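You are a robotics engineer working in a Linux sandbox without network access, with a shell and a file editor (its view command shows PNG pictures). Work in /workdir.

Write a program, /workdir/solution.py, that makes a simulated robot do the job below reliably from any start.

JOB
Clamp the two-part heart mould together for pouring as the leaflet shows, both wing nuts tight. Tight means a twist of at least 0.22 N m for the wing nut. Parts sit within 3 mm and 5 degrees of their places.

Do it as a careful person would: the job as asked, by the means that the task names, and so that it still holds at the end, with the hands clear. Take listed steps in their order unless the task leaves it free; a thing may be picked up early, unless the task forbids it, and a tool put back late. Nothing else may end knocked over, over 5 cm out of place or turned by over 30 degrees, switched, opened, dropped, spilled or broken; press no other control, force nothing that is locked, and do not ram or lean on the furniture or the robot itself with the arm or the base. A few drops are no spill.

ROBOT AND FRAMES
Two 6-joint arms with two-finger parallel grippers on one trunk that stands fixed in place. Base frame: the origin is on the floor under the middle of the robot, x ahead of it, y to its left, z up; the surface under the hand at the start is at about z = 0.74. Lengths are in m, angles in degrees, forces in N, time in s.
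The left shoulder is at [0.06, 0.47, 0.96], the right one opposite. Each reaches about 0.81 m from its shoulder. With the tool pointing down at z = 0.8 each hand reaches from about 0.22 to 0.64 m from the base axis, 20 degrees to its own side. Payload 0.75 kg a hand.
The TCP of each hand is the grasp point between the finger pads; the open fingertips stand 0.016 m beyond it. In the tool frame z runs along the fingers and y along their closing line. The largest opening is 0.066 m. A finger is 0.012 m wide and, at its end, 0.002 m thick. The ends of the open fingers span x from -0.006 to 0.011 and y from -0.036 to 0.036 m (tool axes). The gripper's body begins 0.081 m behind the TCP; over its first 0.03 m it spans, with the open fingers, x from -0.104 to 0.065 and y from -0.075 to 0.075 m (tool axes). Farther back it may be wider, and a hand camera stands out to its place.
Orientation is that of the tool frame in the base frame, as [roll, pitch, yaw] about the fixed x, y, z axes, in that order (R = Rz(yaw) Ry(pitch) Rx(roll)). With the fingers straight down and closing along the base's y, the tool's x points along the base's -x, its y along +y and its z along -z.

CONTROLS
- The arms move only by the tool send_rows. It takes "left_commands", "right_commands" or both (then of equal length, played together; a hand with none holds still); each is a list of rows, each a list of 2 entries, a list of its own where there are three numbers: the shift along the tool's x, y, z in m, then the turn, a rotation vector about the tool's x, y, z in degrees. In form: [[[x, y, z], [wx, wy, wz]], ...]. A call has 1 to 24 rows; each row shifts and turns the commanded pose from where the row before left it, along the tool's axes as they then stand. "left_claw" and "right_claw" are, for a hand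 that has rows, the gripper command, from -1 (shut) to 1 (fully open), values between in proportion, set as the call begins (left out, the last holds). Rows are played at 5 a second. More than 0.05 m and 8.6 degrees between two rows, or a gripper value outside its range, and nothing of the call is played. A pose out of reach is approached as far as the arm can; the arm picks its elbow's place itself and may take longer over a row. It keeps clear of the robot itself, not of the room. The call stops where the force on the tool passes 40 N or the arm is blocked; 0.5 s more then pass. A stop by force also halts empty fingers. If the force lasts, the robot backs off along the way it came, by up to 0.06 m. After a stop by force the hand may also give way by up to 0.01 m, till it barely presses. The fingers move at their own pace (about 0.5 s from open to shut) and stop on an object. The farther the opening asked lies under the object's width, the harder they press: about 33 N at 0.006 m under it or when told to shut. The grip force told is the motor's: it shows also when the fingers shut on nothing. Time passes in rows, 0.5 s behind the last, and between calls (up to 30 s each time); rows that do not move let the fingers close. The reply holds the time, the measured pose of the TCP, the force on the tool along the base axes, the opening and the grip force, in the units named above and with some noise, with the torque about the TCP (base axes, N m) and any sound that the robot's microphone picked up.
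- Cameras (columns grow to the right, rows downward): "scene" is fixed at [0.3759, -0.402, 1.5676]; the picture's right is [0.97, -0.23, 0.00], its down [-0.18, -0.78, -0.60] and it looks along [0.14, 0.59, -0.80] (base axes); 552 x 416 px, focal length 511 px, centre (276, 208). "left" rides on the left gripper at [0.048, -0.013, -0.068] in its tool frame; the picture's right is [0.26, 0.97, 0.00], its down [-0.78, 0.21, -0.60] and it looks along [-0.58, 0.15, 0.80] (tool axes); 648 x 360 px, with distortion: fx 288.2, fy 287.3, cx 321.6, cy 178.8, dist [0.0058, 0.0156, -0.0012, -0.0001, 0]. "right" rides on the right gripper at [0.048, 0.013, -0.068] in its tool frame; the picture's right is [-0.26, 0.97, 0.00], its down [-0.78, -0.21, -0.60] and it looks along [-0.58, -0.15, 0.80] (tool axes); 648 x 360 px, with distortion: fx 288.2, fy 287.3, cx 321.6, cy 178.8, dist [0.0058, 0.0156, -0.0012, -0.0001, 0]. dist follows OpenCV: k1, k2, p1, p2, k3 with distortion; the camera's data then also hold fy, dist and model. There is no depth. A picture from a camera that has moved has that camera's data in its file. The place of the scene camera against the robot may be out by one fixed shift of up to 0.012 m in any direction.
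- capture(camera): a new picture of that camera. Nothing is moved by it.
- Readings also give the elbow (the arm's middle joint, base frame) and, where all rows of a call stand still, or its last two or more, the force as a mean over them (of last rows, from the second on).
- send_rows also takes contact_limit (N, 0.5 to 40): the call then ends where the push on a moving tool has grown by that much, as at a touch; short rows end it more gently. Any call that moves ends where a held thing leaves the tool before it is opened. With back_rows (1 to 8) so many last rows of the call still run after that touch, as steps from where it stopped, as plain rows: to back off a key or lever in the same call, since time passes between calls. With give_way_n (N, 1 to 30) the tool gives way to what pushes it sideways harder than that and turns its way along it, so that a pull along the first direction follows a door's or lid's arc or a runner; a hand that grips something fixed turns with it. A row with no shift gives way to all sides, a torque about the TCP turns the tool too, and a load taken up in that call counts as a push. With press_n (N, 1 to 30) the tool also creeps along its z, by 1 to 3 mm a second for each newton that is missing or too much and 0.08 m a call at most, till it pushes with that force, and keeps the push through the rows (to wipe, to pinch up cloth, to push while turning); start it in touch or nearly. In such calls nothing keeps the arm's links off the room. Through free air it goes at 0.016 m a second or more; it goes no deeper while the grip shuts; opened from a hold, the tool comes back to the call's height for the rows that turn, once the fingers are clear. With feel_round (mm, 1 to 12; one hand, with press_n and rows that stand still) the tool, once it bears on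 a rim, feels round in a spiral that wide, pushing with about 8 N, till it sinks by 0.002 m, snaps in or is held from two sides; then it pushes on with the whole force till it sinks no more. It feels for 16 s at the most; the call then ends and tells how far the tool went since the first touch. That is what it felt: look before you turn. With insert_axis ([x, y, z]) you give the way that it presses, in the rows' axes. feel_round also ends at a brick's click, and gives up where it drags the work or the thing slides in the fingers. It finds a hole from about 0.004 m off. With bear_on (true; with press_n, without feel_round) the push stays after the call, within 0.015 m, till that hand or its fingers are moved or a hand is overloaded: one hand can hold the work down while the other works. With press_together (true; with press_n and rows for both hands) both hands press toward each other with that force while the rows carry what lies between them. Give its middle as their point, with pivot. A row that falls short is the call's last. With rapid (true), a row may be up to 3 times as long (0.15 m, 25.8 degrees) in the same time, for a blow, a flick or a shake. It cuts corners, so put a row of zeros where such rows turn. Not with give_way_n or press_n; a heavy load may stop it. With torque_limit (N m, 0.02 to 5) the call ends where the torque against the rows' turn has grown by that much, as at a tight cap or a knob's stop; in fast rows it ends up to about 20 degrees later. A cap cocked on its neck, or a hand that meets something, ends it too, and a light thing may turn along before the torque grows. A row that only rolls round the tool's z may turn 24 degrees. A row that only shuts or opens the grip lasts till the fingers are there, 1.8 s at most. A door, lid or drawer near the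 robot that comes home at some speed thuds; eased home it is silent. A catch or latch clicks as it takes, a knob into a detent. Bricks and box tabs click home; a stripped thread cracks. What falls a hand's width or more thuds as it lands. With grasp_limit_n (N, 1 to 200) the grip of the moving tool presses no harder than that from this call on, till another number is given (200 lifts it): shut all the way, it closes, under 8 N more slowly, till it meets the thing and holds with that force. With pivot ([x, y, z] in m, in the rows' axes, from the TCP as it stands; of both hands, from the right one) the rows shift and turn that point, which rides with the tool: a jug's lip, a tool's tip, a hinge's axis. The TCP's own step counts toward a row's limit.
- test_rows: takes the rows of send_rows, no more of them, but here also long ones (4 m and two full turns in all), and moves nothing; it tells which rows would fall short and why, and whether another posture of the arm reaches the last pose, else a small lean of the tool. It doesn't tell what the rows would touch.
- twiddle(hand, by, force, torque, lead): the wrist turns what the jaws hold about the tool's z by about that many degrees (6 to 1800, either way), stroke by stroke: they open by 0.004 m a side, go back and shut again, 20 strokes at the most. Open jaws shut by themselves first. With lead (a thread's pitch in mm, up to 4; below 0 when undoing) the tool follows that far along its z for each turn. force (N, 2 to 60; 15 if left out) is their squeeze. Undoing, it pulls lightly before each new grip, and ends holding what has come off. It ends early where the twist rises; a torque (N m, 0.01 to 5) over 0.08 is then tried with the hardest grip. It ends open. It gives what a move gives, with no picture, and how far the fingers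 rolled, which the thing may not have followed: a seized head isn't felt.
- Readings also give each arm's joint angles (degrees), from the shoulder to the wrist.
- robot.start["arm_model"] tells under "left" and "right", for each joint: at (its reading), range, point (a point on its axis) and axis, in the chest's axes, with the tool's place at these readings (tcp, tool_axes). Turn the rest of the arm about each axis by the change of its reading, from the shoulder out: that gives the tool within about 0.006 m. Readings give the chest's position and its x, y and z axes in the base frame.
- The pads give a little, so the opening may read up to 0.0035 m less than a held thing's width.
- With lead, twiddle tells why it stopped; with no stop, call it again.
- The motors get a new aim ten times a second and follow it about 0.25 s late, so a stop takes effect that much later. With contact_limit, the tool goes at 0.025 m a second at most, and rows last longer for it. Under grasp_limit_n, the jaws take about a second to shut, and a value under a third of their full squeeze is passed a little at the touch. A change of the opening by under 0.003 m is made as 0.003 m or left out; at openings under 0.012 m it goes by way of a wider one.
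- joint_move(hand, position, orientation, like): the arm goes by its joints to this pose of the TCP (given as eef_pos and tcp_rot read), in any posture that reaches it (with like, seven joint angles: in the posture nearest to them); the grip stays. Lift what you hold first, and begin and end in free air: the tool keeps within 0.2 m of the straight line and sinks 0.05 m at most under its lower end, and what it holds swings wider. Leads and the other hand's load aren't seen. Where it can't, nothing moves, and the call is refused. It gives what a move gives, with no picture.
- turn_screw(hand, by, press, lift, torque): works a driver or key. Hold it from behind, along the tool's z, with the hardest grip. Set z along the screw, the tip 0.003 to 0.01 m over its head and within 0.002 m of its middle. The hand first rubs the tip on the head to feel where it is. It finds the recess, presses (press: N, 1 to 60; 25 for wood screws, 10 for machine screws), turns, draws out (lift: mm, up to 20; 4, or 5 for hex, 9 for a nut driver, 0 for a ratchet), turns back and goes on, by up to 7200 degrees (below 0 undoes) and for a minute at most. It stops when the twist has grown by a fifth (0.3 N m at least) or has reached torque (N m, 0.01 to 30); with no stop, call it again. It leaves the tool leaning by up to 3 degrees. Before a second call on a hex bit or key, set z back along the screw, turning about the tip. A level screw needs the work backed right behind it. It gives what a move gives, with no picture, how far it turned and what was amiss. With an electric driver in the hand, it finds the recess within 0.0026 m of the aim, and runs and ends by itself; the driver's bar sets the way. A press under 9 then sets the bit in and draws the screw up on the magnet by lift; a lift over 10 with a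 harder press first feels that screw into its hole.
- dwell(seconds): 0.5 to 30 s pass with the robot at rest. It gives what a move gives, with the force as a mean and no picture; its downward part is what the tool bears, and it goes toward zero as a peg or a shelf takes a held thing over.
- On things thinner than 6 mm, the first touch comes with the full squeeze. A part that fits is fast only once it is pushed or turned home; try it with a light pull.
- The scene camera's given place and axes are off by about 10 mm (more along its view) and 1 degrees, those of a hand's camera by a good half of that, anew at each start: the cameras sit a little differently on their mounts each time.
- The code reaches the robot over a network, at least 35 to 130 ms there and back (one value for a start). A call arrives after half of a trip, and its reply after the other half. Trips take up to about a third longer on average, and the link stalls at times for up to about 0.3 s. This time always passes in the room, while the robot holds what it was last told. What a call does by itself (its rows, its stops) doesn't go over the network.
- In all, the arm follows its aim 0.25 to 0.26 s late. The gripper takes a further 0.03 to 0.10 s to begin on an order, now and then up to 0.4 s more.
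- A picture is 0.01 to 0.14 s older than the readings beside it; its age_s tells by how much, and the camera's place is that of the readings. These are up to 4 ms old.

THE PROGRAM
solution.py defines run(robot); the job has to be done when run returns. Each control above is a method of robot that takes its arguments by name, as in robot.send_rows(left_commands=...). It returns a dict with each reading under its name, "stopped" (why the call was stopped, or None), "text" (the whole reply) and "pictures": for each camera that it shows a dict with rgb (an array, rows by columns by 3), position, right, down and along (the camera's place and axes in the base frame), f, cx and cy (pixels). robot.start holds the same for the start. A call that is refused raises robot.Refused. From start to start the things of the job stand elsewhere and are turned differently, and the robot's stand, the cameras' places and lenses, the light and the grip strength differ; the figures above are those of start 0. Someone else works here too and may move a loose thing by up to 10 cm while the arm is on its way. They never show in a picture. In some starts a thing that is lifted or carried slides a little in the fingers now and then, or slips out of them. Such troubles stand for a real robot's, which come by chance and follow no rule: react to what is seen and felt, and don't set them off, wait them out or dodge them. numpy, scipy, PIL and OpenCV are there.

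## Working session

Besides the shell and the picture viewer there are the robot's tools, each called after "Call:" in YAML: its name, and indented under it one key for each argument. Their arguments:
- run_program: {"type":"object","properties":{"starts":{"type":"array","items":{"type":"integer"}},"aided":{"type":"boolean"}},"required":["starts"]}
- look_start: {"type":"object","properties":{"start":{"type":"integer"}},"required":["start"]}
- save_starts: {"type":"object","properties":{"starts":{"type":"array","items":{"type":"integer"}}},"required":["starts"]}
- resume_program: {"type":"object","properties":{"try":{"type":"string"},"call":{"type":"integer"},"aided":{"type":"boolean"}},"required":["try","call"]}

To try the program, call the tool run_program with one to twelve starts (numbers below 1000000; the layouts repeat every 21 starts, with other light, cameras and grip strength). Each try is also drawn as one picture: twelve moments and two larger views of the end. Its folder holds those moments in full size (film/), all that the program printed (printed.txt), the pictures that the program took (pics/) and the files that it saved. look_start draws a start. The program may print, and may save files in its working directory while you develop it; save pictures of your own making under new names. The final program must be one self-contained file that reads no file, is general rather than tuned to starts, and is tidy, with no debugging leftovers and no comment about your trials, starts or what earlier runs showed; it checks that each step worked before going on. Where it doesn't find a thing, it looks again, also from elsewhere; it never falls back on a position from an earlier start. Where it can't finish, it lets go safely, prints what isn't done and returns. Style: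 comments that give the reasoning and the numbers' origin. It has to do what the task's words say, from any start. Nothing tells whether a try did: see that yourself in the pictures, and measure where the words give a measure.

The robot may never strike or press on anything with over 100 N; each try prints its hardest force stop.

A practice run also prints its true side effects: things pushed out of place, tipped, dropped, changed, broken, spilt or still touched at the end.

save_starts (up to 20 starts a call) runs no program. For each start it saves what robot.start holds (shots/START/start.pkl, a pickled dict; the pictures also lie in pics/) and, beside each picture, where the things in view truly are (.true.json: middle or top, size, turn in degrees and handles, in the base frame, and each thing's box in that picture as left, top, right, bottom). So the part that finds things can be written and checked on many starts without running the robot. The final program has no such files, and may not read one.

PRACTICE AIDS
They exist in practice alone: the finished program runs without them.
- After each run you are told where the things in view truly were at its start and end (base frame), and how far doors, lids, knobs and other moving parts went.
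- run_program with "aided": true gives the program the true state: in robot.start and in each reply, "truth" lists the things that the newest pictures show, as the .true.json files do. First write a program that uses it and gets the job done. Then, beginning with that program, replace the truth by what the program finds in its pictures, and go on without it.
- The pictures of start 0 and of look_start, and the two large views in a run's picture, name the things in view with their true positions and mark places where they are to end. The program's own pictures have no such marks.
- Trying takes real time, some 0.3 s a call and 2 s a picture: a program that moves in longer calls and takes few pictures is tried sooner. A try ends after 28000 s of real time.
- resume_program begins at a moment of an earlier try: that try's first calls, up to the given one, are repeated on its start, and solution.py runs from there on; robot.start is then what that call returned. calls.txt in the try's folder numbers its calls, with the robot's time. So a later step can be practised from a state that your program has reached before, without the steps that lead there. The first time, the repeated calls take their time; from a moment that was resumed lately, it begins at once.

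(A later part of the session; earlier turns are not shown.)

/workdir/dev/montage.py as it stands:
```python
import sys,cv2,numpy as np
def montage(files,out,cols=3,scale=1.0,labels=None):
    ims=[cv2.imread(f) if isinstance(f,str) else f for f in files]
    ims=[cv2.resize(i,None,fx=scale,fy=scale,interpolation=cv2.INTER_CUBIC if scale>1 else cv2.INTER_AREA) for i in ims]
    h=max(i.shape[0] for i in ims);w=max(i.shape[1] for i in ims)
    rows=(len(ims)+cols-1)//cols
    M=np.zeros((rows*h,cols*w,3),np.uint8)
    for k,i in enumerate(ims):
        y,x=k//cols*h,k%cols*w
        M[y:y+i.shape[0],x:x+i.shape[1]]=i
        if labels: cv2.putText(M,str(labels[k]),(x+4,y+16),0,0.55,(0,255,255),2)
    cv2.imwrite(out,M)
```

```bash
cd /workdir && python3 -c "
import cv2
i=cv2.imread('shots/13/pics/000_scene.png')
cv2.imwrite('view/a.png',cv2.resize(i[40:300,270:552],None,fx=4.5,fy=4.5,interpolation=cv2.INTER_CUBIC))
cv2.imwrite('view/b.png',cv2.resize(i[170:416,100:460],None,fx=4,fy=4,interpolation=cv2.INTER_CUBIC))
"; python3 - <<'E'
import pickle,numpy as np
np.set_printoptions(precision=3,suppress=True)
for i in range(21):
    s=pickle.load(open(f'/workdir/shots/{i}/start.pkl','rb'))
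    p=s['pictures']
    print(i,s['chest position'],s['left_eef_pos'],s['left_tcp_rot'],s['right_eef_pos'],s['right_tcp_rot'],s['arm_model']['left']['point'][1],s['arm_model']['right']['point'][1],p['scene']['position'],p['scene']['f'],p['scene']['rgb'].shape,p['left']['f'],p['left']['cx'],p['left']['cy'],p['right']['f'],p['left']['rgb'].shape)
E
```

```text
0 [-0.0002, -0.0, 0.9602] [0.3641, 0.2039, 1.0392] [179.6, -0.7, 179.8] [0.3316, -0.1186, 0.9959] [-179.3, -0.5, -179.8] [0.06, 0.47, 0.0] [0.06, -0.47, 0.0] [ 0.376 -0.402  1.568] 511.1 (416, 552, 3) 288.2 321.6 178.8 288.2 (360, 648, 3)
1 [-0.0002, -0.0001, 0.9599] [0.3504, 0.0267, 0.9569] [179.1, -0.6, 179.8] [0.3667, -0.3088, 1.0365] [-179.7, -0.8, -179.9] [0.06, 0.47, 0.0] [0.06, -0.47, 0.0] [0.269 0.623 1.378] 419.5 (416, 552, 3) 288.2 321.6 178.8 288.2 (360, 648, 3)
2 [0.0001, -0.0, 0.96] [0.2774, 0.0803, 1.0631] [179.2, -0.4, 179.7] [0.2638, -0.1179, 1.084] [-179.3, -0.3, -179.8] [0.06, 0.47, 0.0] [0.06, -0.47, 0.0] [ 0.178 -0.501  1.527] 465.2 (416, 552, 3) 288.2 321.6 178.8 288.2 (360, 648, 3)
3 [-0.0, 0.0, 0.96] [0.2728, 0.0938, 1.0642] [179.2, -0.5, 179.8] [0.3109, -0.1684, 1.076] [-179.3, -0.4, -179.8] [0.06, 0.47, 0.0] [0.06, -0.47, 0.0] [ 0.253 -0.628  1.46 ] 484.0 (416, 552, 3) 288.2 321.6 178.8 288.2 (360, 648, 3)
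4 [0.0001, -0.0001, 0.96] [0.3513, 0.0096, 0.9811] [179.1, -0.7, 179.7] [0.3869, -0.3446, 1.0084] [-179.9, -0.8, -179.9] [0.06, 0.47, 0.0] [0.06, -0.47, 0.0] [-0.141 -0.481  1.855] 571.5 (416, 552, 3) 288.2 321.6 178.8 288.2 (360, 648, 3)
5 [-0.0001, 0.0001, 0.9599] [0.2797, 0.0723, 1.0736] [179.2, -0.4, 179.8] [0.4003, -0.2225, 1.0218] [-179.4, -0.7, -179.8] [0.06, 0.47, 0.0] [0.06, -0.47, 0.0] [0.146 0.924 1.709] 571.5 (416, 552, 3) 288.2 321.6 178.8 288.2 (360, 648, 3)
6 [-0.0001, 0.0, 0.96] [0.3456, 0.0675, 1.039] [179.3, -0.6, 179.7] [0.4529, -0.3399, 1.0027] [-179.7, -0.7, -179.9] [0.06, 0.47, 0.0] [0.06, -0.47, 0.0] [ 0.218 -0.42   1.591] 511.9 (416, 552, 3) 288.2 321.6 178.8 288.2 (360, 648, 3)
7 [-0.0, -0.0001, 0.9601] [0.3498, 0.043, 0.9852] [179.1, -0.5, 179.8] [0.3583, -0.2142, 1.0561] [-179.4, -0.6, -179.8] [0.06, 0.47, 0.0] [0.06, -0.47, 0.0] [ 0.266 -0.721  1.405] 495.5 (416, 552, 3) 288.2 321.6 178.8 288.2 (360, 648, 3)
8 [-0.0001, -0.0, 0.96] [0.3366, 0.1075, 1.0466] [179.2, -0.5, 179.8] [0.3669, -0.1991, 1.0441] [-179.3, -0.5, -179.8] [0.06, 0.47, 0.0] [0.06, -0.47, 0.0] [ 0.307 -0.503  1.611] 487.7 (416, 552, 3) 288.2 321.6 178.8 288.2 (360, 648, 3)
9 [0.0001, -0.0, 0.96] [0.3299, 0.1251, 1.0183] [179.2, -0.6, 179.8] [0.2638, -0.1175, 1.0712] [-179.3, -0.4, -179.7] [0.06, 0.47, 0.0] [0.06, -0.47, 0.0] [ 0.207 -0.492  1.521] 492.4 (416, 552, 3) 288.2 321.6 178.8 288.2 (360, 648, 3)
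10 [-0.0001, -0.0002, 0.96] [0.3321, 0.1199, 1.0374] [179.3, -0.6, 179.8] [0.4203, -0.2062, 0.9796] [-179.4, -0.8, -179.8] [0.06, 0.47, 0.0] [0.06, -0.47, 0.0] [0.33  0.622 1.526] 477.5 (416, 552, 3) 288.2 321.6 178.8 288.2 (360, 648, 3)
11 [-0.0001, 0.0, 0.96] [0.282, 0.0634, 1.0496] [179.1, -0.4, 179.8] [0.4084, -0.3251, 1.0246] [-179.7, -0.7, -179.9] [0.06, 0.47, 0.0] [0.06, -0.47, 0.0] [0.279 0.548 1.532] 476.7 (416, 552, 3) 288.2 321.6 178.8 288.2 (360, 648, 3)
12 [-0.0001, 0.0001, 0.9599] [0.3286, 0.13, 1.0125] [179.3, -0.5, 179.9] [0.414, -0.28, 1.0077] [-179.6, -0.8, -179.9] [0.06, 0.47, 0.0] [0.06, -0.47, 0.0] [ 0.025 -1.247  1.776] 571.5 (416, 552, 3) 288.2 321.6 178.8 288.2 (360, 648, 3)
13 [-0.0001, 0.0002, 0.9598] [0.3289, 0.1287, 1.0046] [179.3, -0.5, 179.8] [0.3138, -0.1621, 1.065] [-179.3, -0.5, -179.8] [0.06, 0.47, 0.0] [0.06, -0.47, 0.0] [ 0.056 -0.641  1.319] 571.5 (416, 552, 3) 288.2 321.6 178.8 288.2 (360, 648, 3)
14 [-0.0001, -0.0001, 0.9599] [0.3396, 0.0949, 0.9878] [179.3, -0.5, 179.7] [0.3059, -0.1758, 1.0827] [-179.5, -0.4, -179.9] [0.06, 0.47, 0.0] [0.06, -0.47, 0.0] [ 0.369 -0.665  1.371] 493.9 (416, 552, 3) 288.2 321.6 178.8 288.2 (360, 648, 3)
15 [-0.0, -0.0, 0.9598] [0.3481, 0.0533, 1.0062] [179.2, -0.5, 179.8] [0.4056, -0.4086, 1.0789] [-179.9, -0.7, -179.9] [0.06, 0.47, 0.0] [0.06, -0.47, 0.0] [0.348 0.642 1.347] 558.1 (416, 552, 3) 288.2 321.6 178.8 288.2 (360, 648, 3)
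16 [0.0001, 0.0001, 0.96] [0.3362, 0.105, 1.0094] [179.3, -0.7, 179.8] [0.4178, -0.2798, 0.9886] [-179.7, -0.8, -179.9] [0.06, 0.47, 0.0] [0.06, -0.47, 0.0] [-0.252 -0.781  2.13 ] 571.5 (416, 552, 3) 288.2 321.6 178.8 288.2 (360, 648, 3)
17 [0.0, 0.0, 0.96] [0.3427, 0.0823, 0.9873] [179.3, -0.5, 179.8] [0.3833, -0.2653, 0.9909] [-179.5, -0.7, -179.9] [0.06, 0.47, 0.0] [0.06, -0.47, 0.0] [ 0.164 -0.679  1.873] 571.5 (416, 552, 3) 288.2 321.6 178.8 288.2 (360, 648, 3)
18 [-0.0, -0.0001, 0.9601] [0.3983, 0.3699, 0.9887] [179.7, -0.6, 179.9] [0.3513, -0.0315, 0.9931] [-179.2, -0.6, -179.7] [0.06, 0.47, 0.0] [0.06, -0.47, 0.0] [-0.354 -0.808  1.911] 571.5 (416, 552, 3) 288.2 321.6 178.8 288.2 (360, 648, 3)
19 [-0.0001, -0.0, 0.9599] [0.3491, 0.0446, 1.0012] [179.1, -0.6, 179.7] [0.3307, -0.3234, 1.0714] [-179.6, -0.6, -179.8] [0.06, 0.47, 0.0] [0.06, -0.47, 0.0] [ 0.138 -0.65   1.431] 571.5 (416, 552, 3) 288.2 321.6 178.8 288.2 (360, 648, 3)
20 [-0.0001, 0.0001, 0.9601] [0.2599, 0.1263, 1.0843] [179.3, -0.4, 179.9] [0.3294, -0.1255, 1.0539] [-179.3, -0.6, -179.8] [0.06, 0.47, 0.0] [0.06, -0.47, 0.0] [0.294 0.772 1.399] 463.1 (416, 552, 3) 288.2 321.6 178.8 288.2 (360, 648, 3)
```

View /workdir/view/a.png

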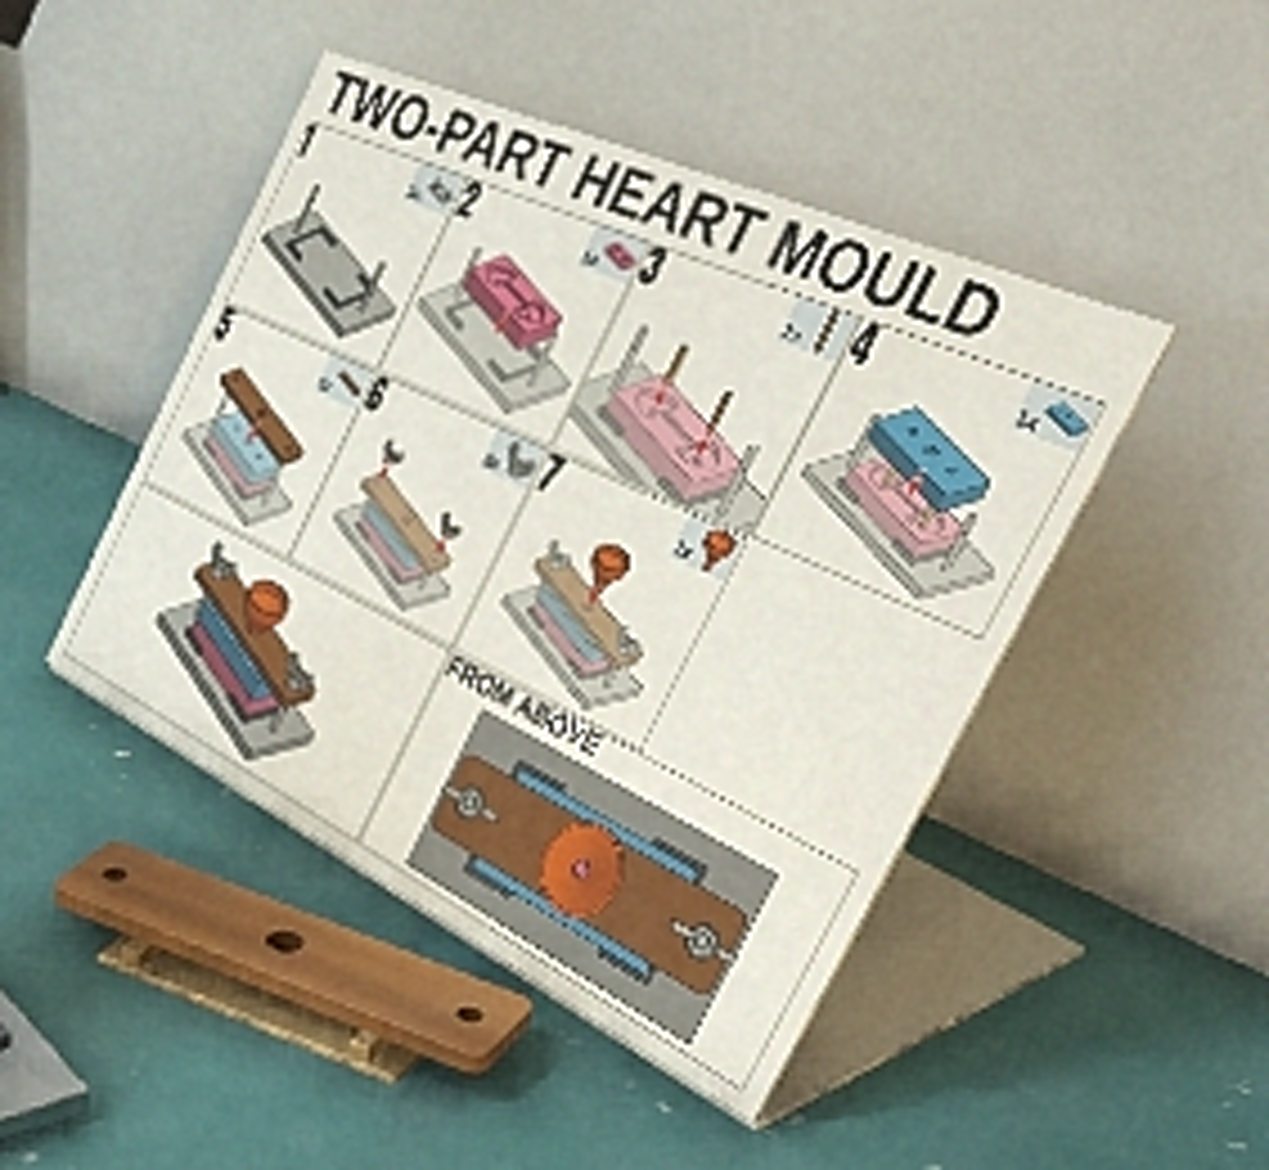

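View /workdir/view/b.png

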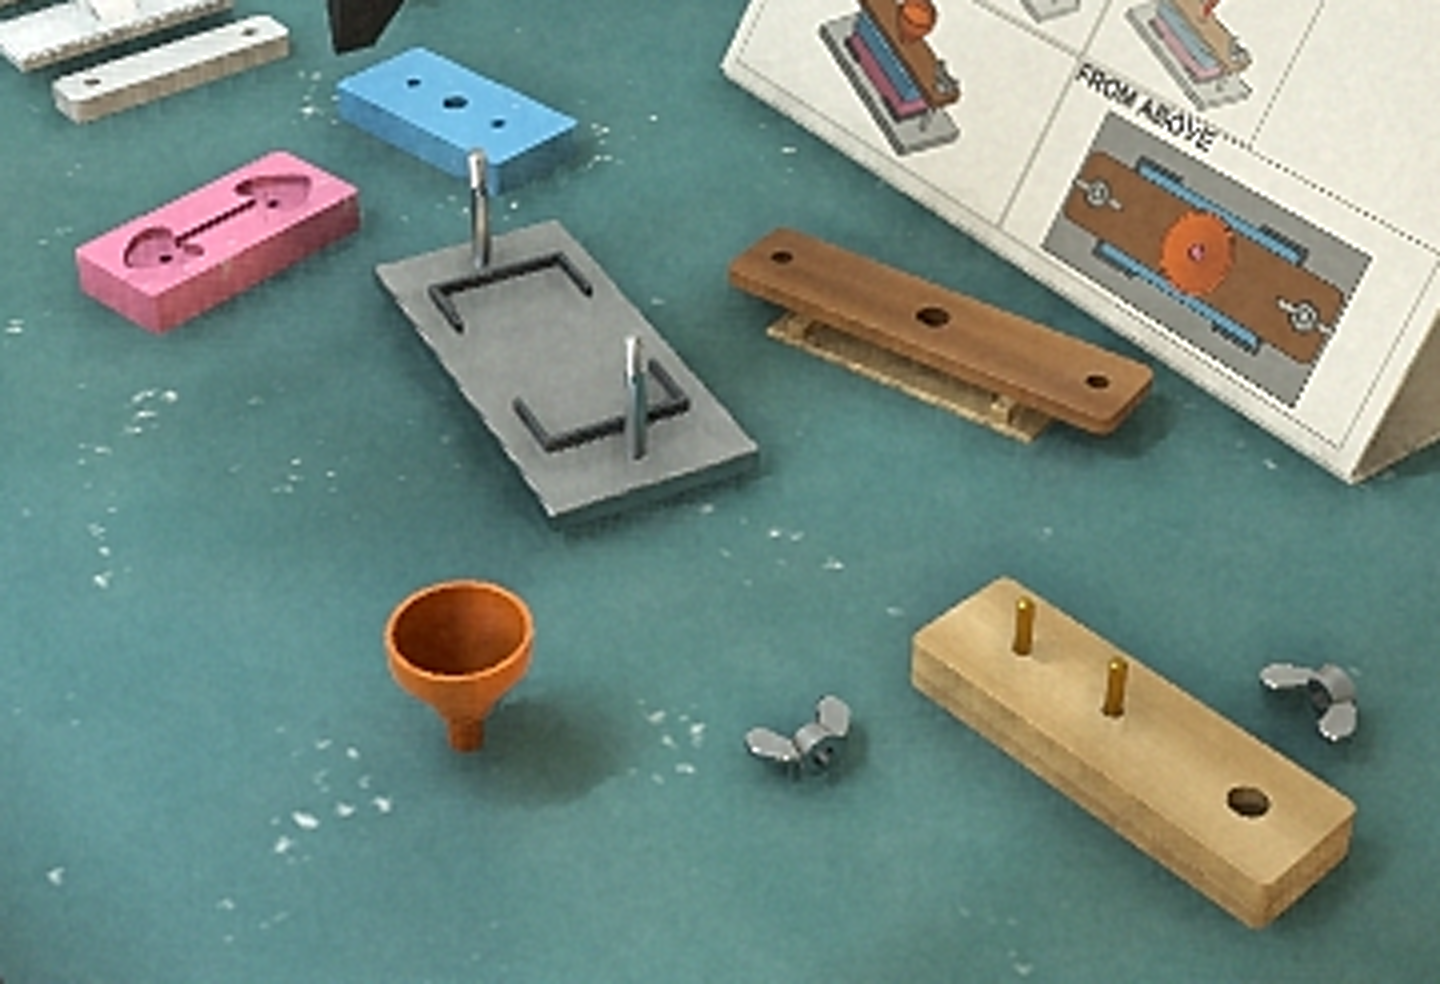

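View /workdir/runs/003_start13/pics/000_scene.png

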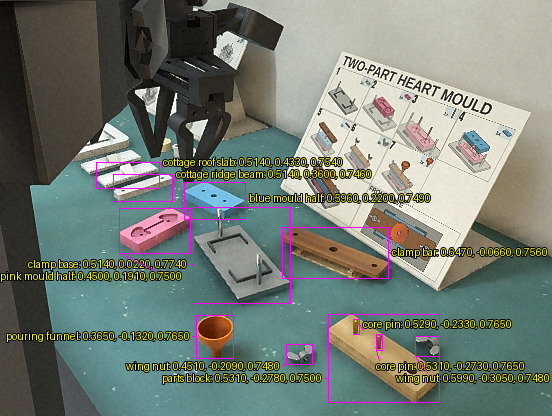

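```bash
cd /workdir && ls -R runs | head -30; python3 -c "
import sys;sys.path.insert(0,'dev')
from montage import *
montage([f'shots/{i}/pics/000_{c}.png' for i in [1,4,9,13,16,18] for c in ['left','right']],'view/m1.png',3,1,[f'{i}{c}' for i in [1,4,9,13,16,18] for c in ['left','right']])
"
```

```text
runs:
003_start13

runs/003_start13:
pics

runs/003_start13/pics:
000_left.json
000_left.png
000_right.json
000_right.png
000_scene.json
000_scene.png
```

View /workdir/view/m1.png

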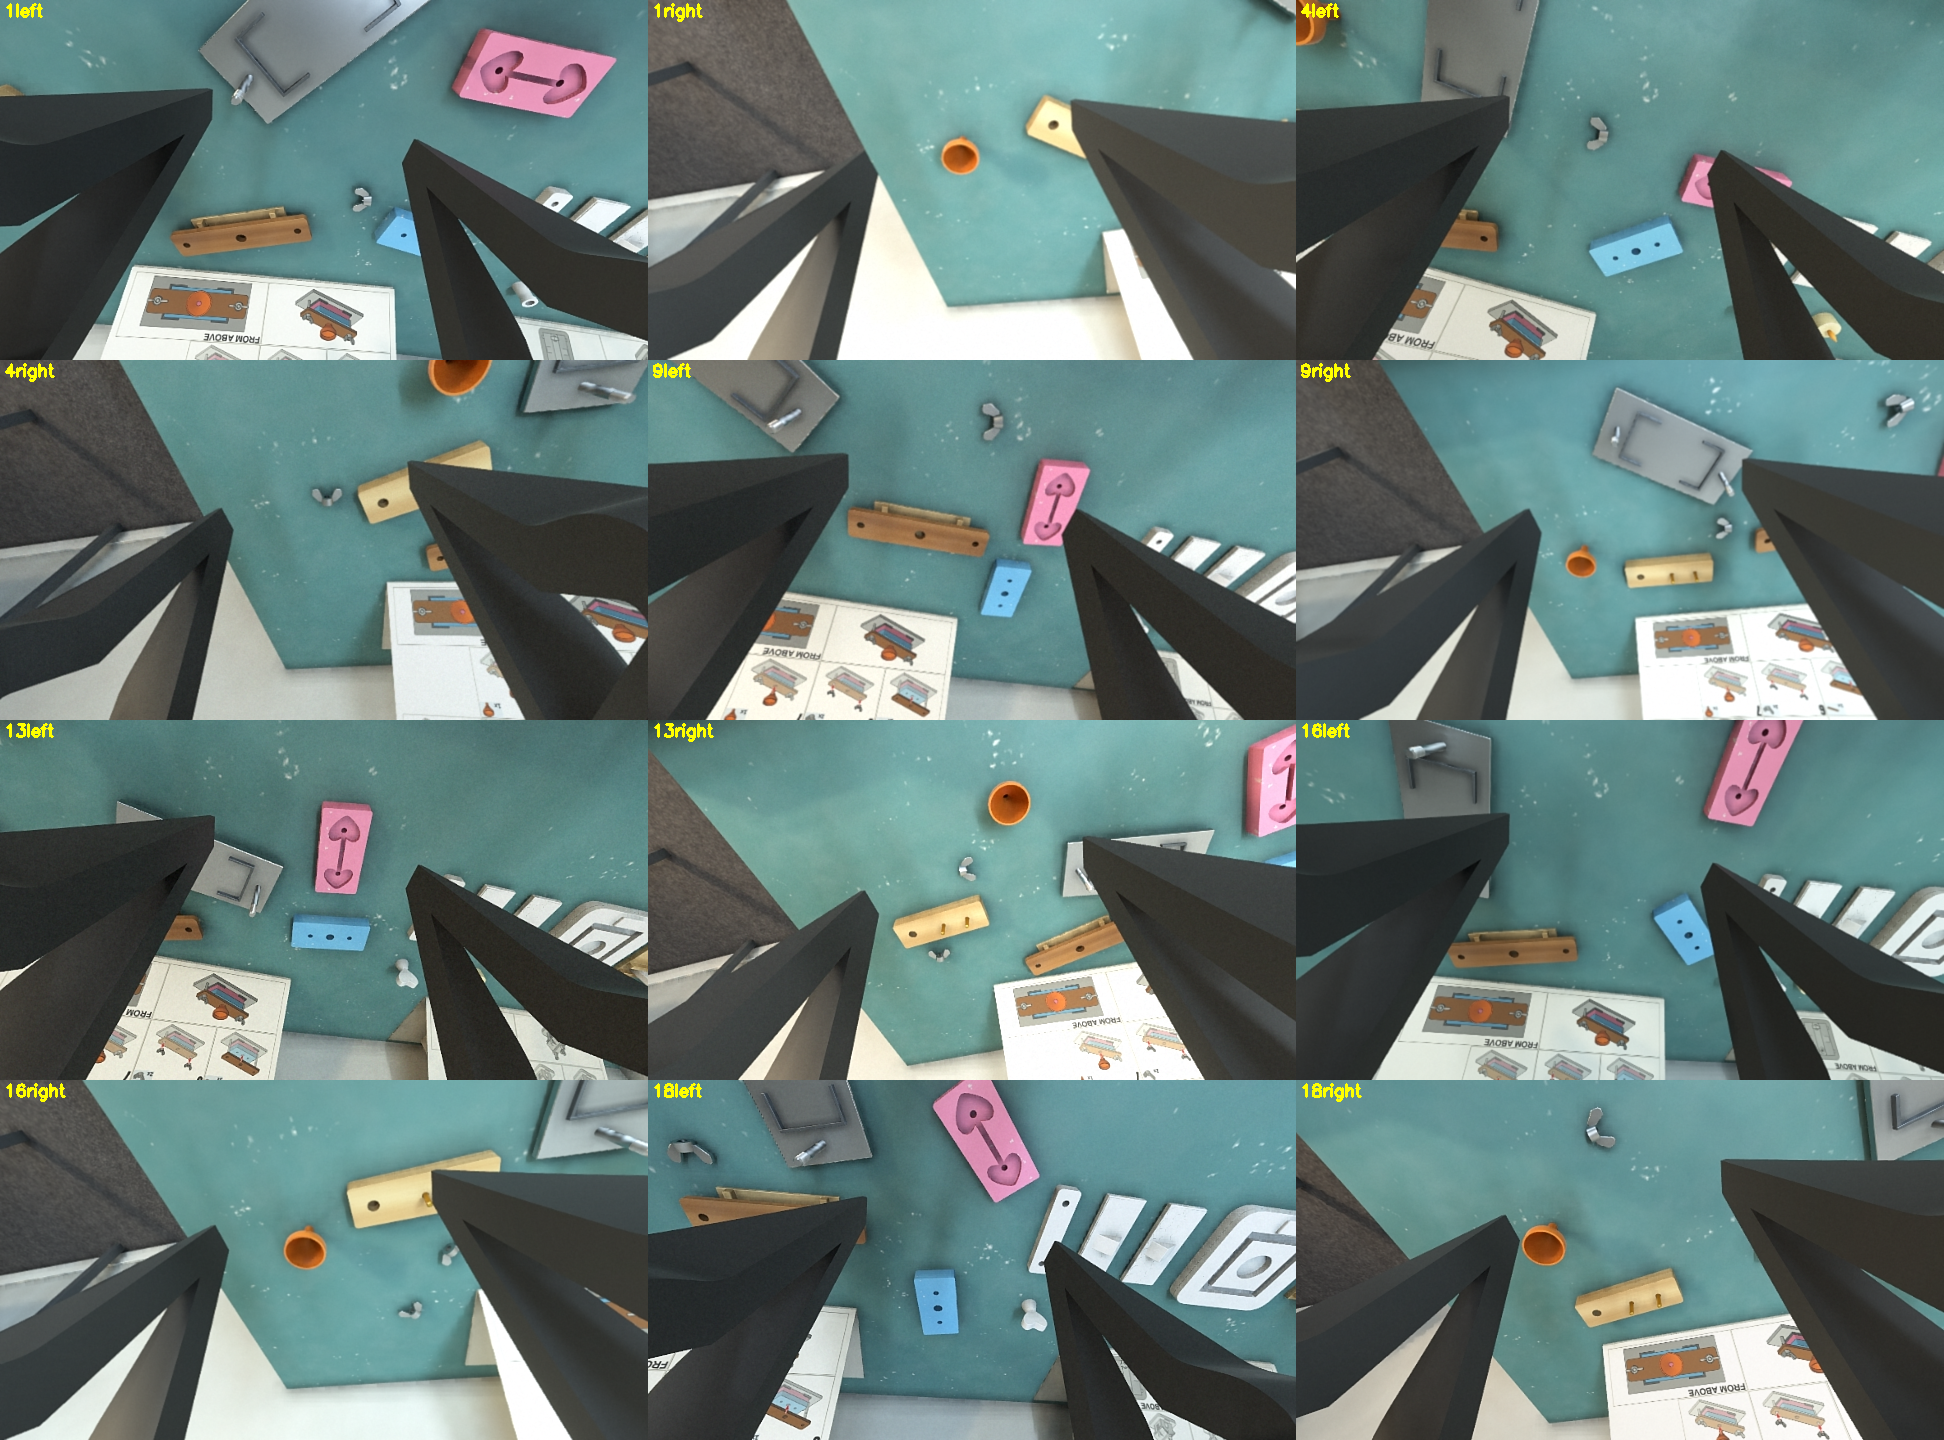

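```bash
cd /workdir && cat > dev/explib.py <<'E'
import numpy as np, pickle, time, os
from scipy.spatial.transform import Rotation as Rot
np.set_printoptions(precision=4,suppress=True,linewidth=200)
LOG=[]
class X:
    def __init__(s,robot):
        s.r=robot; s.last=robot.start; s.truth={}
        s.note(robot.start,'start')
    def note(s,rep,tag):
        s.last=rep
        LOG.append((tag,{k:v for k,v in rep.items()}))
        return rep
    def pose(s,h):
        return np.array(s.last[h+'_eef_pos']),Rot.from_euler('xyz',s.last[h+'_tcp_rot'],degrees=True).as_matrix()
    def call(s,name,tag='',**k):
        t=time.time()
        rep=getattr(s.r,name)(**k)
        s.note(rep,tag or name)
        h='left' if ('left_commands' in k or k.get('hand')=='left' or k.get('camera')=='left') else 'right'
        print(f"{name} {tag} t={rep['t']} {h} pos={rep[h+'_eef_pos']} rot={rep[h+'_tcp_rot']} F={rep[h+'_contact_force']} T={rep[h+'_ft_torque']} w={rep[h+'_grip_width']} gf={rep[h+'_grip_force']} stop={rep['stopped']} pics={list(rep.get('pictures') or {})} real={time.time()-t:.2f}")
        return rep
    def rows(s,h,p0,R0,p,R,step=0.03,ang=7):
        d=p-p0; w=Rot.from_matrix(R0.T@R).as_rotvec()
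        n=int(max(1,np.ceil(np.linalg.norm(d)/step),np.ceil(np.degrees(np.linalg.norm(w))/ang)))
        out=[]
        for i in range(n):
            Ri=R0@Rot.from_rotvec(w*i/n).as_matrix()
            out.append([(Ri.T@d/n).tolist(),np.degrees(w/n).tolist()])
        return out
    def goto(s,h,p,R,tag='',**k):
        p0,R0=s.pose(h)
        rows=s.rows(h,p0,R0,np.array(p),R)
        for i in range(0,len(rows),24):
            rep=s.call('send_rows',tag,**{h+'_commands':rows[i:i+24]},**k)
        p1,R1=s.pose(h)
        print('    err',(p1-p)*1000,np.degrees(Rot.from_matrix(R1@R.T).as_rotvec()))
        return rep
    def cap(s,c,tag=''):
        return s.call('capture',tag,camera=c)
    def save(s):
        pickle.dump(LOG,open('log.pkl','wb'))
def down(yaw=0,pitch=0):
    # yaw 0: camera on the robot's side looking to +x; pitch>0: fingers lean to where the camera looks
    return Rot.from_euler('z',yaw,degrees=True).as_matrix()@Rot.from_euler('y',-pitch,degrees=True).as_matrix()@np.diag([-1.,1,-1])
E
cat dev/explib.py > solution.py; cat >> solution.py <<'E'
def run(robot):
    x=X(robot)
    print(robot.start.keys()); print(dir(robot))
    print(robot.start['truth'])
    try:
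        Z=[[0,0,0],[0,0,0]]
        r=x.call('send_rows','zero',right_commands=[Z]); print(r['text'])
        x.call('send_rows','zero',right_commands=[Z,Z,Z])
        x.goto('left',[0.33,0.33,1.0],down(0))
        x.goto('right',[0.451,-0.209,0.90],down(0)); r=x.cap('right'); print(r['text']); print(r.get('truth'))
        x.call('send_rows','zero',right_commands=[Z,Z,Z])
        x.goto('right',[0.451,-0.209,0.80],down(0)); x.cap('right','nut')
        x.goto('right',[0.451,-0.209,0.785],down(0,-25)); x.cap('right','nut')
        x.goto('right',[0.451,-0.209,0.80],down(70,0)); x.cap('right','nut')
        x.goto('right',[0.451,-0.209,0.87],down(0))
        x.goto('right',[0.53,-0.253,0.83],down(0)); x.cap('right','pins')
        x.goto('right',[0.53,-0.253,0.88],down(0))
        x.goto('right',[0.365,-0.132,0.88],down(30)); 
        x.goto('right',[0.365,-0.132,0.83],down(30)); x.cap('right','funnel')
        x.goto('right',[0.40,-0.132,0.88],down(30)); 
        x.goto('right',[0.48,-0.03,0.88],down(40)); x.cap('right','base')
        x.goto('right',[0.50,-0.055,0.85],down(0)); x.cap('right','base')
        x.goto('right',[0.50,-0.055,0.835],down(0,20)); x.cap('right','base')
        x.goto('right',[0.50,-0.1,0.90],down(0)); 
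        x.goto('right',[0.60,-0.066,0.84],down(15,15)); x.cap('right','bar')
        x.goto('right',[0.35,-0.3,1.0],down(0)); 
        x.goto('left',[0.45,0.191,0.85],down(10)); x.cap('left','pink')
        x.goto('left',[0.45,0.191,0.81],down(-80)); x.cap('left','pink')
        x.goto('left',[0.45,0.191,0.85],down(-20))
        x.goto('left',[0.57,0.22,0.82],down(0)); x.cap('left','blue')
        x.goto('left',[0.55,0.1,0.95],down(0,20)); x.cap('left','leaflet')
        x.call('send_rows','close',left_commands=[Z,Z,Z],left_claw=0); x.cap('left','half')
        x.call('send_rows','close',left_commands=[Z,Z,Z],left_claw=-1); x.cap('left','shut')
        x.cap('scene')
        print(robot.test_rows(left_commands=[[[0,-0.4,0.1],[0,0,0]]]))
    finally:
        x.save()
E
```

```text
(no output)
```

Call:
run_program:
  starts: [13]
  aided: true

```text
start 13: the program crashed; ended at 7 s after 5 calls; force stops 0; side effects: none; picture: runs/004_start13/film.png
truly, at the start (base frame, m): clamp base middle [0.514, 0.022, 0.774], turned -102.0 degrees; pink mould half middle [0.45, 0.191, 0.75], turned 10.0 degrees; core pin middle [0.529, -0.233, 0.765], turned -87.0 degrees; core pin middle [0.531, -0.273, 0.765], turned -87.0 degrees; blue mould half middle [0.596, 0.22, 0.749], turned 99.0 degrees; clamp bar middle [0.647, -0.066, 0.756], turned -75.0 degrees; pouring funnel middle [0.365, -0.132, 0.765], turned 170.0 degrees; wing nut middle [0.599, -0.305, 0.748], turned -99.0 degrees; wing nut middle [0.451, -0.209, 0.748], turned 173.0 degrees; cottage ridge beam middle [0.514, 0.36, 0.746], turned -90.0 degrees; parts block middle [0.531, -0.278, 0.75], turned -87.0 degrees; cottage roof slab middle [0.514, 0.433, 0.754], turned 90.0 degrees
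truly, at the end (base frame, m): clamp base middle [0.514, 0.022, 0.774], turned -102.0 degrees; pink mould half middle [0.45, 0.191, 0.75], turned 10.0 degrees; core pin middle [0.529, -0.233, 0.765], turned -87.0 degrees; core pin middle [0.531, -0.273, 0.765], turned -87.0 degrees; blue mould half middle [0.596, 0.22, 0.749], turned 99.0 degrees; clamp bar middle [0.647, -0.066, 0.756], turned -75.0 degrees; pouring funnel middle [0.365, -0.132, 0.765], turned 170.0 degrees; wing nut middle [0.599, -0.305, 0.748], turned -99.0 degrees; wing nut middle [0.451, -0.209, 0.748], turned 173.0 degrees; parts block middle [0.531, -0.278, 0.75], turned -87.0 degrees; clamp bar rest middle [0.647, -0.066, 0.746], turned -75.0 degrees; cottage ridge beam middle [0.514, 0.36, 0.746], turned -90.0 degrees; cottage roof slab middle [0.514, 0.433, 0.754], turned 90.0 degrees; cottage roof slab middle [0.514, 0.512, 0.754], turned -90.0 degrees; cottage roof heart middle [0.649, 0.372, 0.764], turned -90.0 degrees; heart mould leaflet middle [0.822, -0.03, 0.873], turned -93.0 degrees
[-179.3, -0.5, -179.8] F=[-1.2, -0.5, -0.9] T=[0.09, -0.06, -0.02] w=0.066 gf=0.1 stop=None pics=[] real=0.61
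t: 0.8
left_eef_pos: [0.3289, 0.1288, 1.0047]
left_tcp_rot: [179.3, -0.5, 179.8]
left_contact_force: [-1.8, 1.8, -1.1]
left_mean force: [-1.29, 1.86, -1.4]
left_ft_torque: [-0.22, -0.06, 0.0]
left_grip_width: 0.066
left_grip_force: 0.1
left_joint angles: [51.8, 15.8, 0.0, 79.5, 0.0, 85.6, 51.5]
left_elbow: [0.1462, 0.3611, 1.232]
right_eef_pos: [0.3138, -0.1621, 1.065]
right_tcp_rot: [-179.3, -0.5, -179.8]
right_contact_force: [-1.2, -0.5, -0.9]
right_mean force: [0.19, -0.23, -0.63]
right_ft_torque: [0.09, -0.06, -0.02]
right_grip_width: 0.066
right_grip_force: 0.1
right_joint angles: [50.5, 8.4, 0.0, 78.4, -0.1, 94.1, 50.3]
right_elbow: [0.1249, -0.391, 1.2481]
right joints allow a turn about the tool's z of: [120.0, -220.0]
chest position: [-0.0001, 0.0002, 0.9598]
chest axes: [[1.0, 0.0, 0.0], [0.0, 1.0, 0.0], [0.0, 0.0, 1.0]]
send_rows zero t=2.1 right pos=[0.3138, -0.1621, 1.0651] rot=[-179.3, -0.5, -179.8] F=[0.0, -0.1, -0.8] T=[0.07, -0.07, 0.0] w=0.066 gf=0.1 stop=None pics=[] real=0.76
send_rows  t=4.1 left pos=[0.3303, 0.3273, 0.9985] rot=[-179.9, -0.5, -179.9] F=[6.6, -3.3, 1.3] T=[0.17, 0.16, -0.01] w=0.066 gf=0.0 stop=None pics=[] real=1.43
    err [ 0.3 -2.7 -1.5] [-0.1004  0.4999  0.1004]
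send_rows  t=6.3 right pos=[0.4484, -0.2098, 0.9012] rot=[180.0, -0.4, 179.7] F=[-7.8, -4.9, -0.4] T=[-0.14, 0.1, 0.0] w=0.066 gf=0.1 stop=None pics=[] real=1.49
    err [-2.6 -0.8  1.2] [ 0.001  0.4   -0.3  ]
Traceback (most recent call last):
  File "solution.py", line 54, in run
    x.goto('right',[0.451,-0.209,0.90],down(0)); r=x.cap('right'); print(r['text']); print(r.get('truth'))
                                                   ~~~~~^^^^^^^^^
  File "solution.py", line 39, in cap
    return s.call('capture',tag,camera=c)
           ~~~~~~^^^^^^^^^^^^^^^^^^^^^^^^
  File "solution.py", line 20, in call
    print(f"{name} {tag} t={rep['t']} {h} pos={rep[h+'_eef_pos']} rot={rep[h+'_tcp_rot']} F={rep[h+'_contact_force']} T={rep[h+'_ft_torque']} w={rep[h+'_grip_width']} gf={rep[h+'_grip_force']} stop={rep['stopped']} pics={list(rep.get('pictures') or {})} real={time.time()-t:.2f}")
                            ~~~^^^^^
KeyError: 't'
```

```bash
cd /workdir && python3 - <<'E'
s=open('dev/explib.py').read()
s=s.replace("        s.last=rep\n","        s.last={**s.last,**rep}\n")
s=s.replace("        h='left' if (","        keys=list(rep); rep0=rep; rep=s.last\n        h='left' if (")
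s=s.replace("pics={list(rep.get('pictures') or {})}","pics={list(rep0.get('pictures') or {})}")
s=s.replace("        return rep\n    def rows","        return rep0\n    def rows")
s=s.replace("LOG.append((tag,{k:v for k,v in rep.items()}))","LOG.append((tag,{**s.last,'pictures':rep.get('pictures') or {}}))")
open('dev/explib.py','w').write(s)
t=open('solution.py').read()
open('solution.py','w').write(s+t[t.index('def run(robot)'):])
E
cat runs/004_start13/printed.txt | head -5 | cut -c1-1500; ls -R runs/004_start13
```

```text
dict_keys(['stopped', 'text', 't', 'left_eef_pos', 'left_tcp_rot', 'left_contact_force', 'left_ft_torque', 'left_grip_width', 'left_grip_force', 'left_joint angles', 'left_elbow', 'right_eef_pos', 'right_tcp_rot', 'right_contact_force', 'right_ft_torque', 'right_grip_width', 'right_grip_force', 'right_joint angles', 'right_elbow', 'chest position', 'chest axes', 'truth', 'pictures', 'arm_model'])
['Refused', '__class__', '__delattr__', '__dict__', '__dir__', '__doc__', '__eq__', '__firstlineno__', '__format__', '__ge__', '__getattr__', '__getattribute__', '__getstate__', '__gt__', '__hash__', '__init__', '__init_subclass__', '__le__', '__lt__', '__module__', '__ne__', '__new__', '__reduce__', '__reduce_ex__', '__repr__', '__setattr__', '__sizeof__', '__static_attributes__', '__str__', '__subclasshook__', '__weakref__', '_answer', '_n', 'start']
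[{'name': 'clamp base', 'centre': [0.514, 0.022, 0.774], 'size': [0.194, 0.09, 0.069], 'yaw': -102.0, 'tilt': 0, 'foot_top_z': [0.74, 0.809]}, {'name': 'pink mould half', 'centre': [0.45, 0.191, 0.75], 'size': [0.118, 0.056, 0.02], 'yaw': 10.0, 'tilt': 0, 'foot_top_z': [0.74, 0.76]}, {'name': 'core pin', 'centre': [0.529, -0.233, 0.765], 'size': [0.006, 0.006, 0.034], 'yaw': -87.0, 'tilt': 0, 'foot_top_z': [0.748, 0.782]}, {'name': 'core pin', 'centre': [0.531, -0.273, 0.765], 'size': [0.006, 0.006, 0.034], 'yaw': -87.0, 'tilt': 0, 'foot_top_z': [0.748, 0.782]}, {'name': 'blue mould half', 'centre': [0.596, 0.22, 0.749], 'size': [0.118, 0.056, 0.018], 'yaw': 99.0, 'tilt': 0, 'foot_top_z': [0.74, 0.758]}, {'name': 'clamp bar', 'centre': [0.647, -0.066, 0.756], 'size': [0.188, 0.044, 0.008], 'yaw': -75.0, 'tilt': 0, 'foot_top_z': [0.752, 0.76]}, {'name': 'pouring funnel', 'centre': [0.365, -0.132, 0.765], 'size': [0.048, 0.048, 0.05], 'yaw': 170.0, 'tilt': 0, 'foot_top_z': [0.74, 0.79]}, {'name': 'wing nut', 'centre': [0.599, -0.305, 0.748], 'size': [0.039, 0.017, 0.021], 'yaw': -99.0, 'tilt': 90, 'foot_top_z': [0.74, 0.757]}, {'name': 'wing nut', 'centre': [0.451, -0.209, 0.748], 'size': [0.039, 0.017, 0.021], 'yaw': 173.0, 'tilt': 90, 'foot_top_z': [0.74, 0.757]}, {'name': 'cottage ridge beam', 'centre': [0.514, 0.36, 0.746], 'size': [0.028, 0.124, 0.013], 'yaw': -90.0, 'tilt': 0, 'foot_top_z': [0.74, 0.753]}, {'name': 'parts block', 'centre': [0.531, -0.278, 0.75], 'size': [
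send_rows zero t=0.8 right pos=[0.3138, -0.1621, 1.065] rot=[-179.3, -0.5, -179.8] F=[-1.2, -0.5, -0.9] T=[0.09, -0.06, -0.02] w=0.066 gf=0.1 stop=None pics=[] real=0.61
t: 0.8
runs/004_start13:
calls.txt
film
film.png
log.pkl
pics
printed.txt
solution.py

runs/004_start13/film:
00_0s.png
01_0s.png
02_0s.png
03_6s.png
04_6s.png
05_6s.png
06_6s.png
07_6s.png
08_6s.png
09_7s.png
10_7s.png
11_7s.png

runs/004_start13/pics:
000_left.json
000_left.png
000_right.json
000_right.png
000_scene.json
000_scene.png
006_right.json
006_right.png
```

Call:
run_program:
  starts: [13]
  aided: true

```text
start 13: the program ran to its end; ended at 50 s after 45 calls; force stops 0; side effects: none; picture: runs/005_start13/film.png
truly, at the start (base frame, m): clamp base middle [0.514, 0.022, 0.774], turned -102.0 degrees; pink mould half middle [0.45, 0.191, 0.75], turned 10.0 degrees; core pin middle [0.529, -0.233, 0.765], turned -87.0 degrees; core pin middle [0.531, -0.273, 0.765], turned -87.0 degrees; blue mould half middle [0.596, 0.22, 0.749], turned 99.0 degrees; clamp bar middle [0.647, -0.066, 0.756], turned -75.0 degrees; pouring funnel middle [0.365, -0.132, 0.765], turned 170.0 degrees; wing nut middle [0.599, -0.305, 0.748], turned -99.0 degrees; wing nut middle [0.451, -0.209, 0.748], turned 173.0 degrees; cottage ridge beam middle [0.514, 0.36, 0.746], turned -90.0 degrees; parts block middle [0.531, -0.278, 0.75], turned -87.0 degrees; cottage roof slab middle [0.514, 0.433, 0.754], turned 90.0 degrees
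truly, at the end (base frame, m): clamp base middle [0.514, 0.022, 0.774], turned -102.0 degrees; pink mould half middle [0.45, 0.191, 0.75], turned 10.0 degrees; core pin middle [0.529, -0.233, 0.765], turned -87.0 degrees; core pin middle [0.531, -0.273, 0.765], turned -87.0 degrees; blue mould half middle [0.596, 0.22, 0.749], turned 99.0 degrees; clamp bar middle [0.647, -0.066, 0.756], turned -75.0 degrees; pouring funnel middle [0.365, -0.132, 0.765], turned 170.0 degrees; wing nut middle [0.599, -0.305, 0.748], turned -99.0 degrees; wing nut middle [0.451, -0.209, 0.748], turned 173.0 degrees; clamp bar rest middle [0.647, -0.066, 0.746], turned -75.0 degrees; parts block middle [0.531, -0.278, 0.75], turned -87.0 degrees; heart mould leaflet middle [0.822, -0.03, 0.873], turned -93.0 degrees; cottage ridge beam middle [0.514, 0.36, 0.746], turned -90.0 degrees; cottage roof heart middle [0.649, 0.372, 0.764], turned -90.0 degrees; cottage roof slab middle [0.514, 0.433, 0.754], turned 90.0 degrees; cottage chimney middle [0.649, 0.447, 0.756], turned -90.0 degrees
here)', 'left hand would fall short': 'row 1 (row 1: the arm is stretched; short by 0.387 m and 0.0 degrees; no clear posture reaches the last pose from here)', 'truth': [{'name': 'clamp base', 'centre': [0.514, 0.022, 0.774], 'size': [0.194, 0.09, 0.069], 'yaw': -102.0, 'tilt': 0, 'foot_top_z': [0.74, 0.809]}, {'name': 'pink mould half', 'centre': [0.45, 0.191, 0.75], 'size': [0.118, 0.056, 0.02], 'yaw': 10.0, 'tilt': 0, 'foot_top_z': [0.74, 0.76]}, {'name': 'core pin', 'centre': [0.529, -0.233, 0.765], 'size': [0.006, 0.006, 0.034], 'yaw': -87.0, 'tilt': 0, 'foot_top_z': [0.748, 0.782]}, {'name': 'core pin', 'centre': [0.531, -0.273, 0.765], 'size': [0.006, 0.006, 0.034], 'yaw': -87.0, 'tilt': 0, 'foot_top_z':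 [0.748, 0.782]}, {'name': 'blue mould half', 'centre': [0.596, 0.22, 0.749], 'size': [0.118, 0.056, 0.018], 'yaw': 99.0, 'tilt': 0, 'foot_top_z': [0.74, 0.758]}, {'name': 'clamp bar', 'centre': [0.647, -0.066, 0.756], 'size': [0.188, 0.044, 0.008], 'yaw': -75.0, 'tilt': 0, 'foot_top_z': [0.752, 0.76]}, {'name': 'pouring funnel', 'centre': [0.365, -0.132, 0.765], 'size': [0.048, 0.048, 0.05], 'yaw': 170.0, 'tilt': 0, 'foot_top_z': [0.74, 0.79]}, {'name': 'wing nut', 'centre': [0.599, -0.305, 0.748], 'size': [0.039, 0.017, 0.021], 'yaw': -99.0, 'tilt': 90, 'foot_top_z': [0.74, 0.757]}, {'name': 'wing nut', 'centre': [0.451, -0.209, 0.748], 'size': [0.039, 0.017, 0.021], 'yaw': 173.0, 'tilt': 90, 'foot_top_z': [0.74, 0.757]}, {'name': 'clamp bar rest', 'centre': [0.647, -0.066, 0.746], 'size': [0.13, 0.06, 0.012], 'yaw': -75.0, 'tilt': 0, 'foot_top_z': [0.74, 0.752]}, {'name': 'parts block', 'centre': [0.531, -0.278, 0.75], 'size': [0.15, 0.05, 0.02], 'yaw': -87.0, 'tilt': 0, 'foot_top_z': [0.74, 0.76]}, {'name': 'heart mould leaflet', 'centre': [0.822, -0.03, 0.873], 'size': [0.42, 0.193, 0.265], 'yaw': -93.0, 'tilt': 0, 'foot_top_z': [0.74, 1.005]}, {'name': 'cottage ridge beam', 'centre': [0.514, 0.36, 0.746], 'size': [0.028, 0.124, 0.013], 'yaw': -90.0, 'tilt': 0, 'foot_top_z': [0.74, 0.753]}, {'name': 'cottage roof heart', 'centre': [0.649, 0.372, 0.764], 'size': [0.036, 0.022, 0.048], 'yaw': -90.0, 'tilt': 0, 'foot_top_z': [0.74, 0.788]}, {'name': 'cottage roof slab', 'centre': [0.514, 0.433, 0.754], 'size': [0.048, 0.124, 0.028], 'yaw': 90.0, 'tilt': 0, 'foot_top_z': [0.74, 0.768]}, {'name': 'cottage chimney', 'centre': [0.649, 0.447, 0.756], 'size': [0.023, 0.023, 0.032], 'yaw': -90.0, 'tilt': 0, 'foot_top_z': [0.74, 0.772]}], 'pictures': {}}
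```

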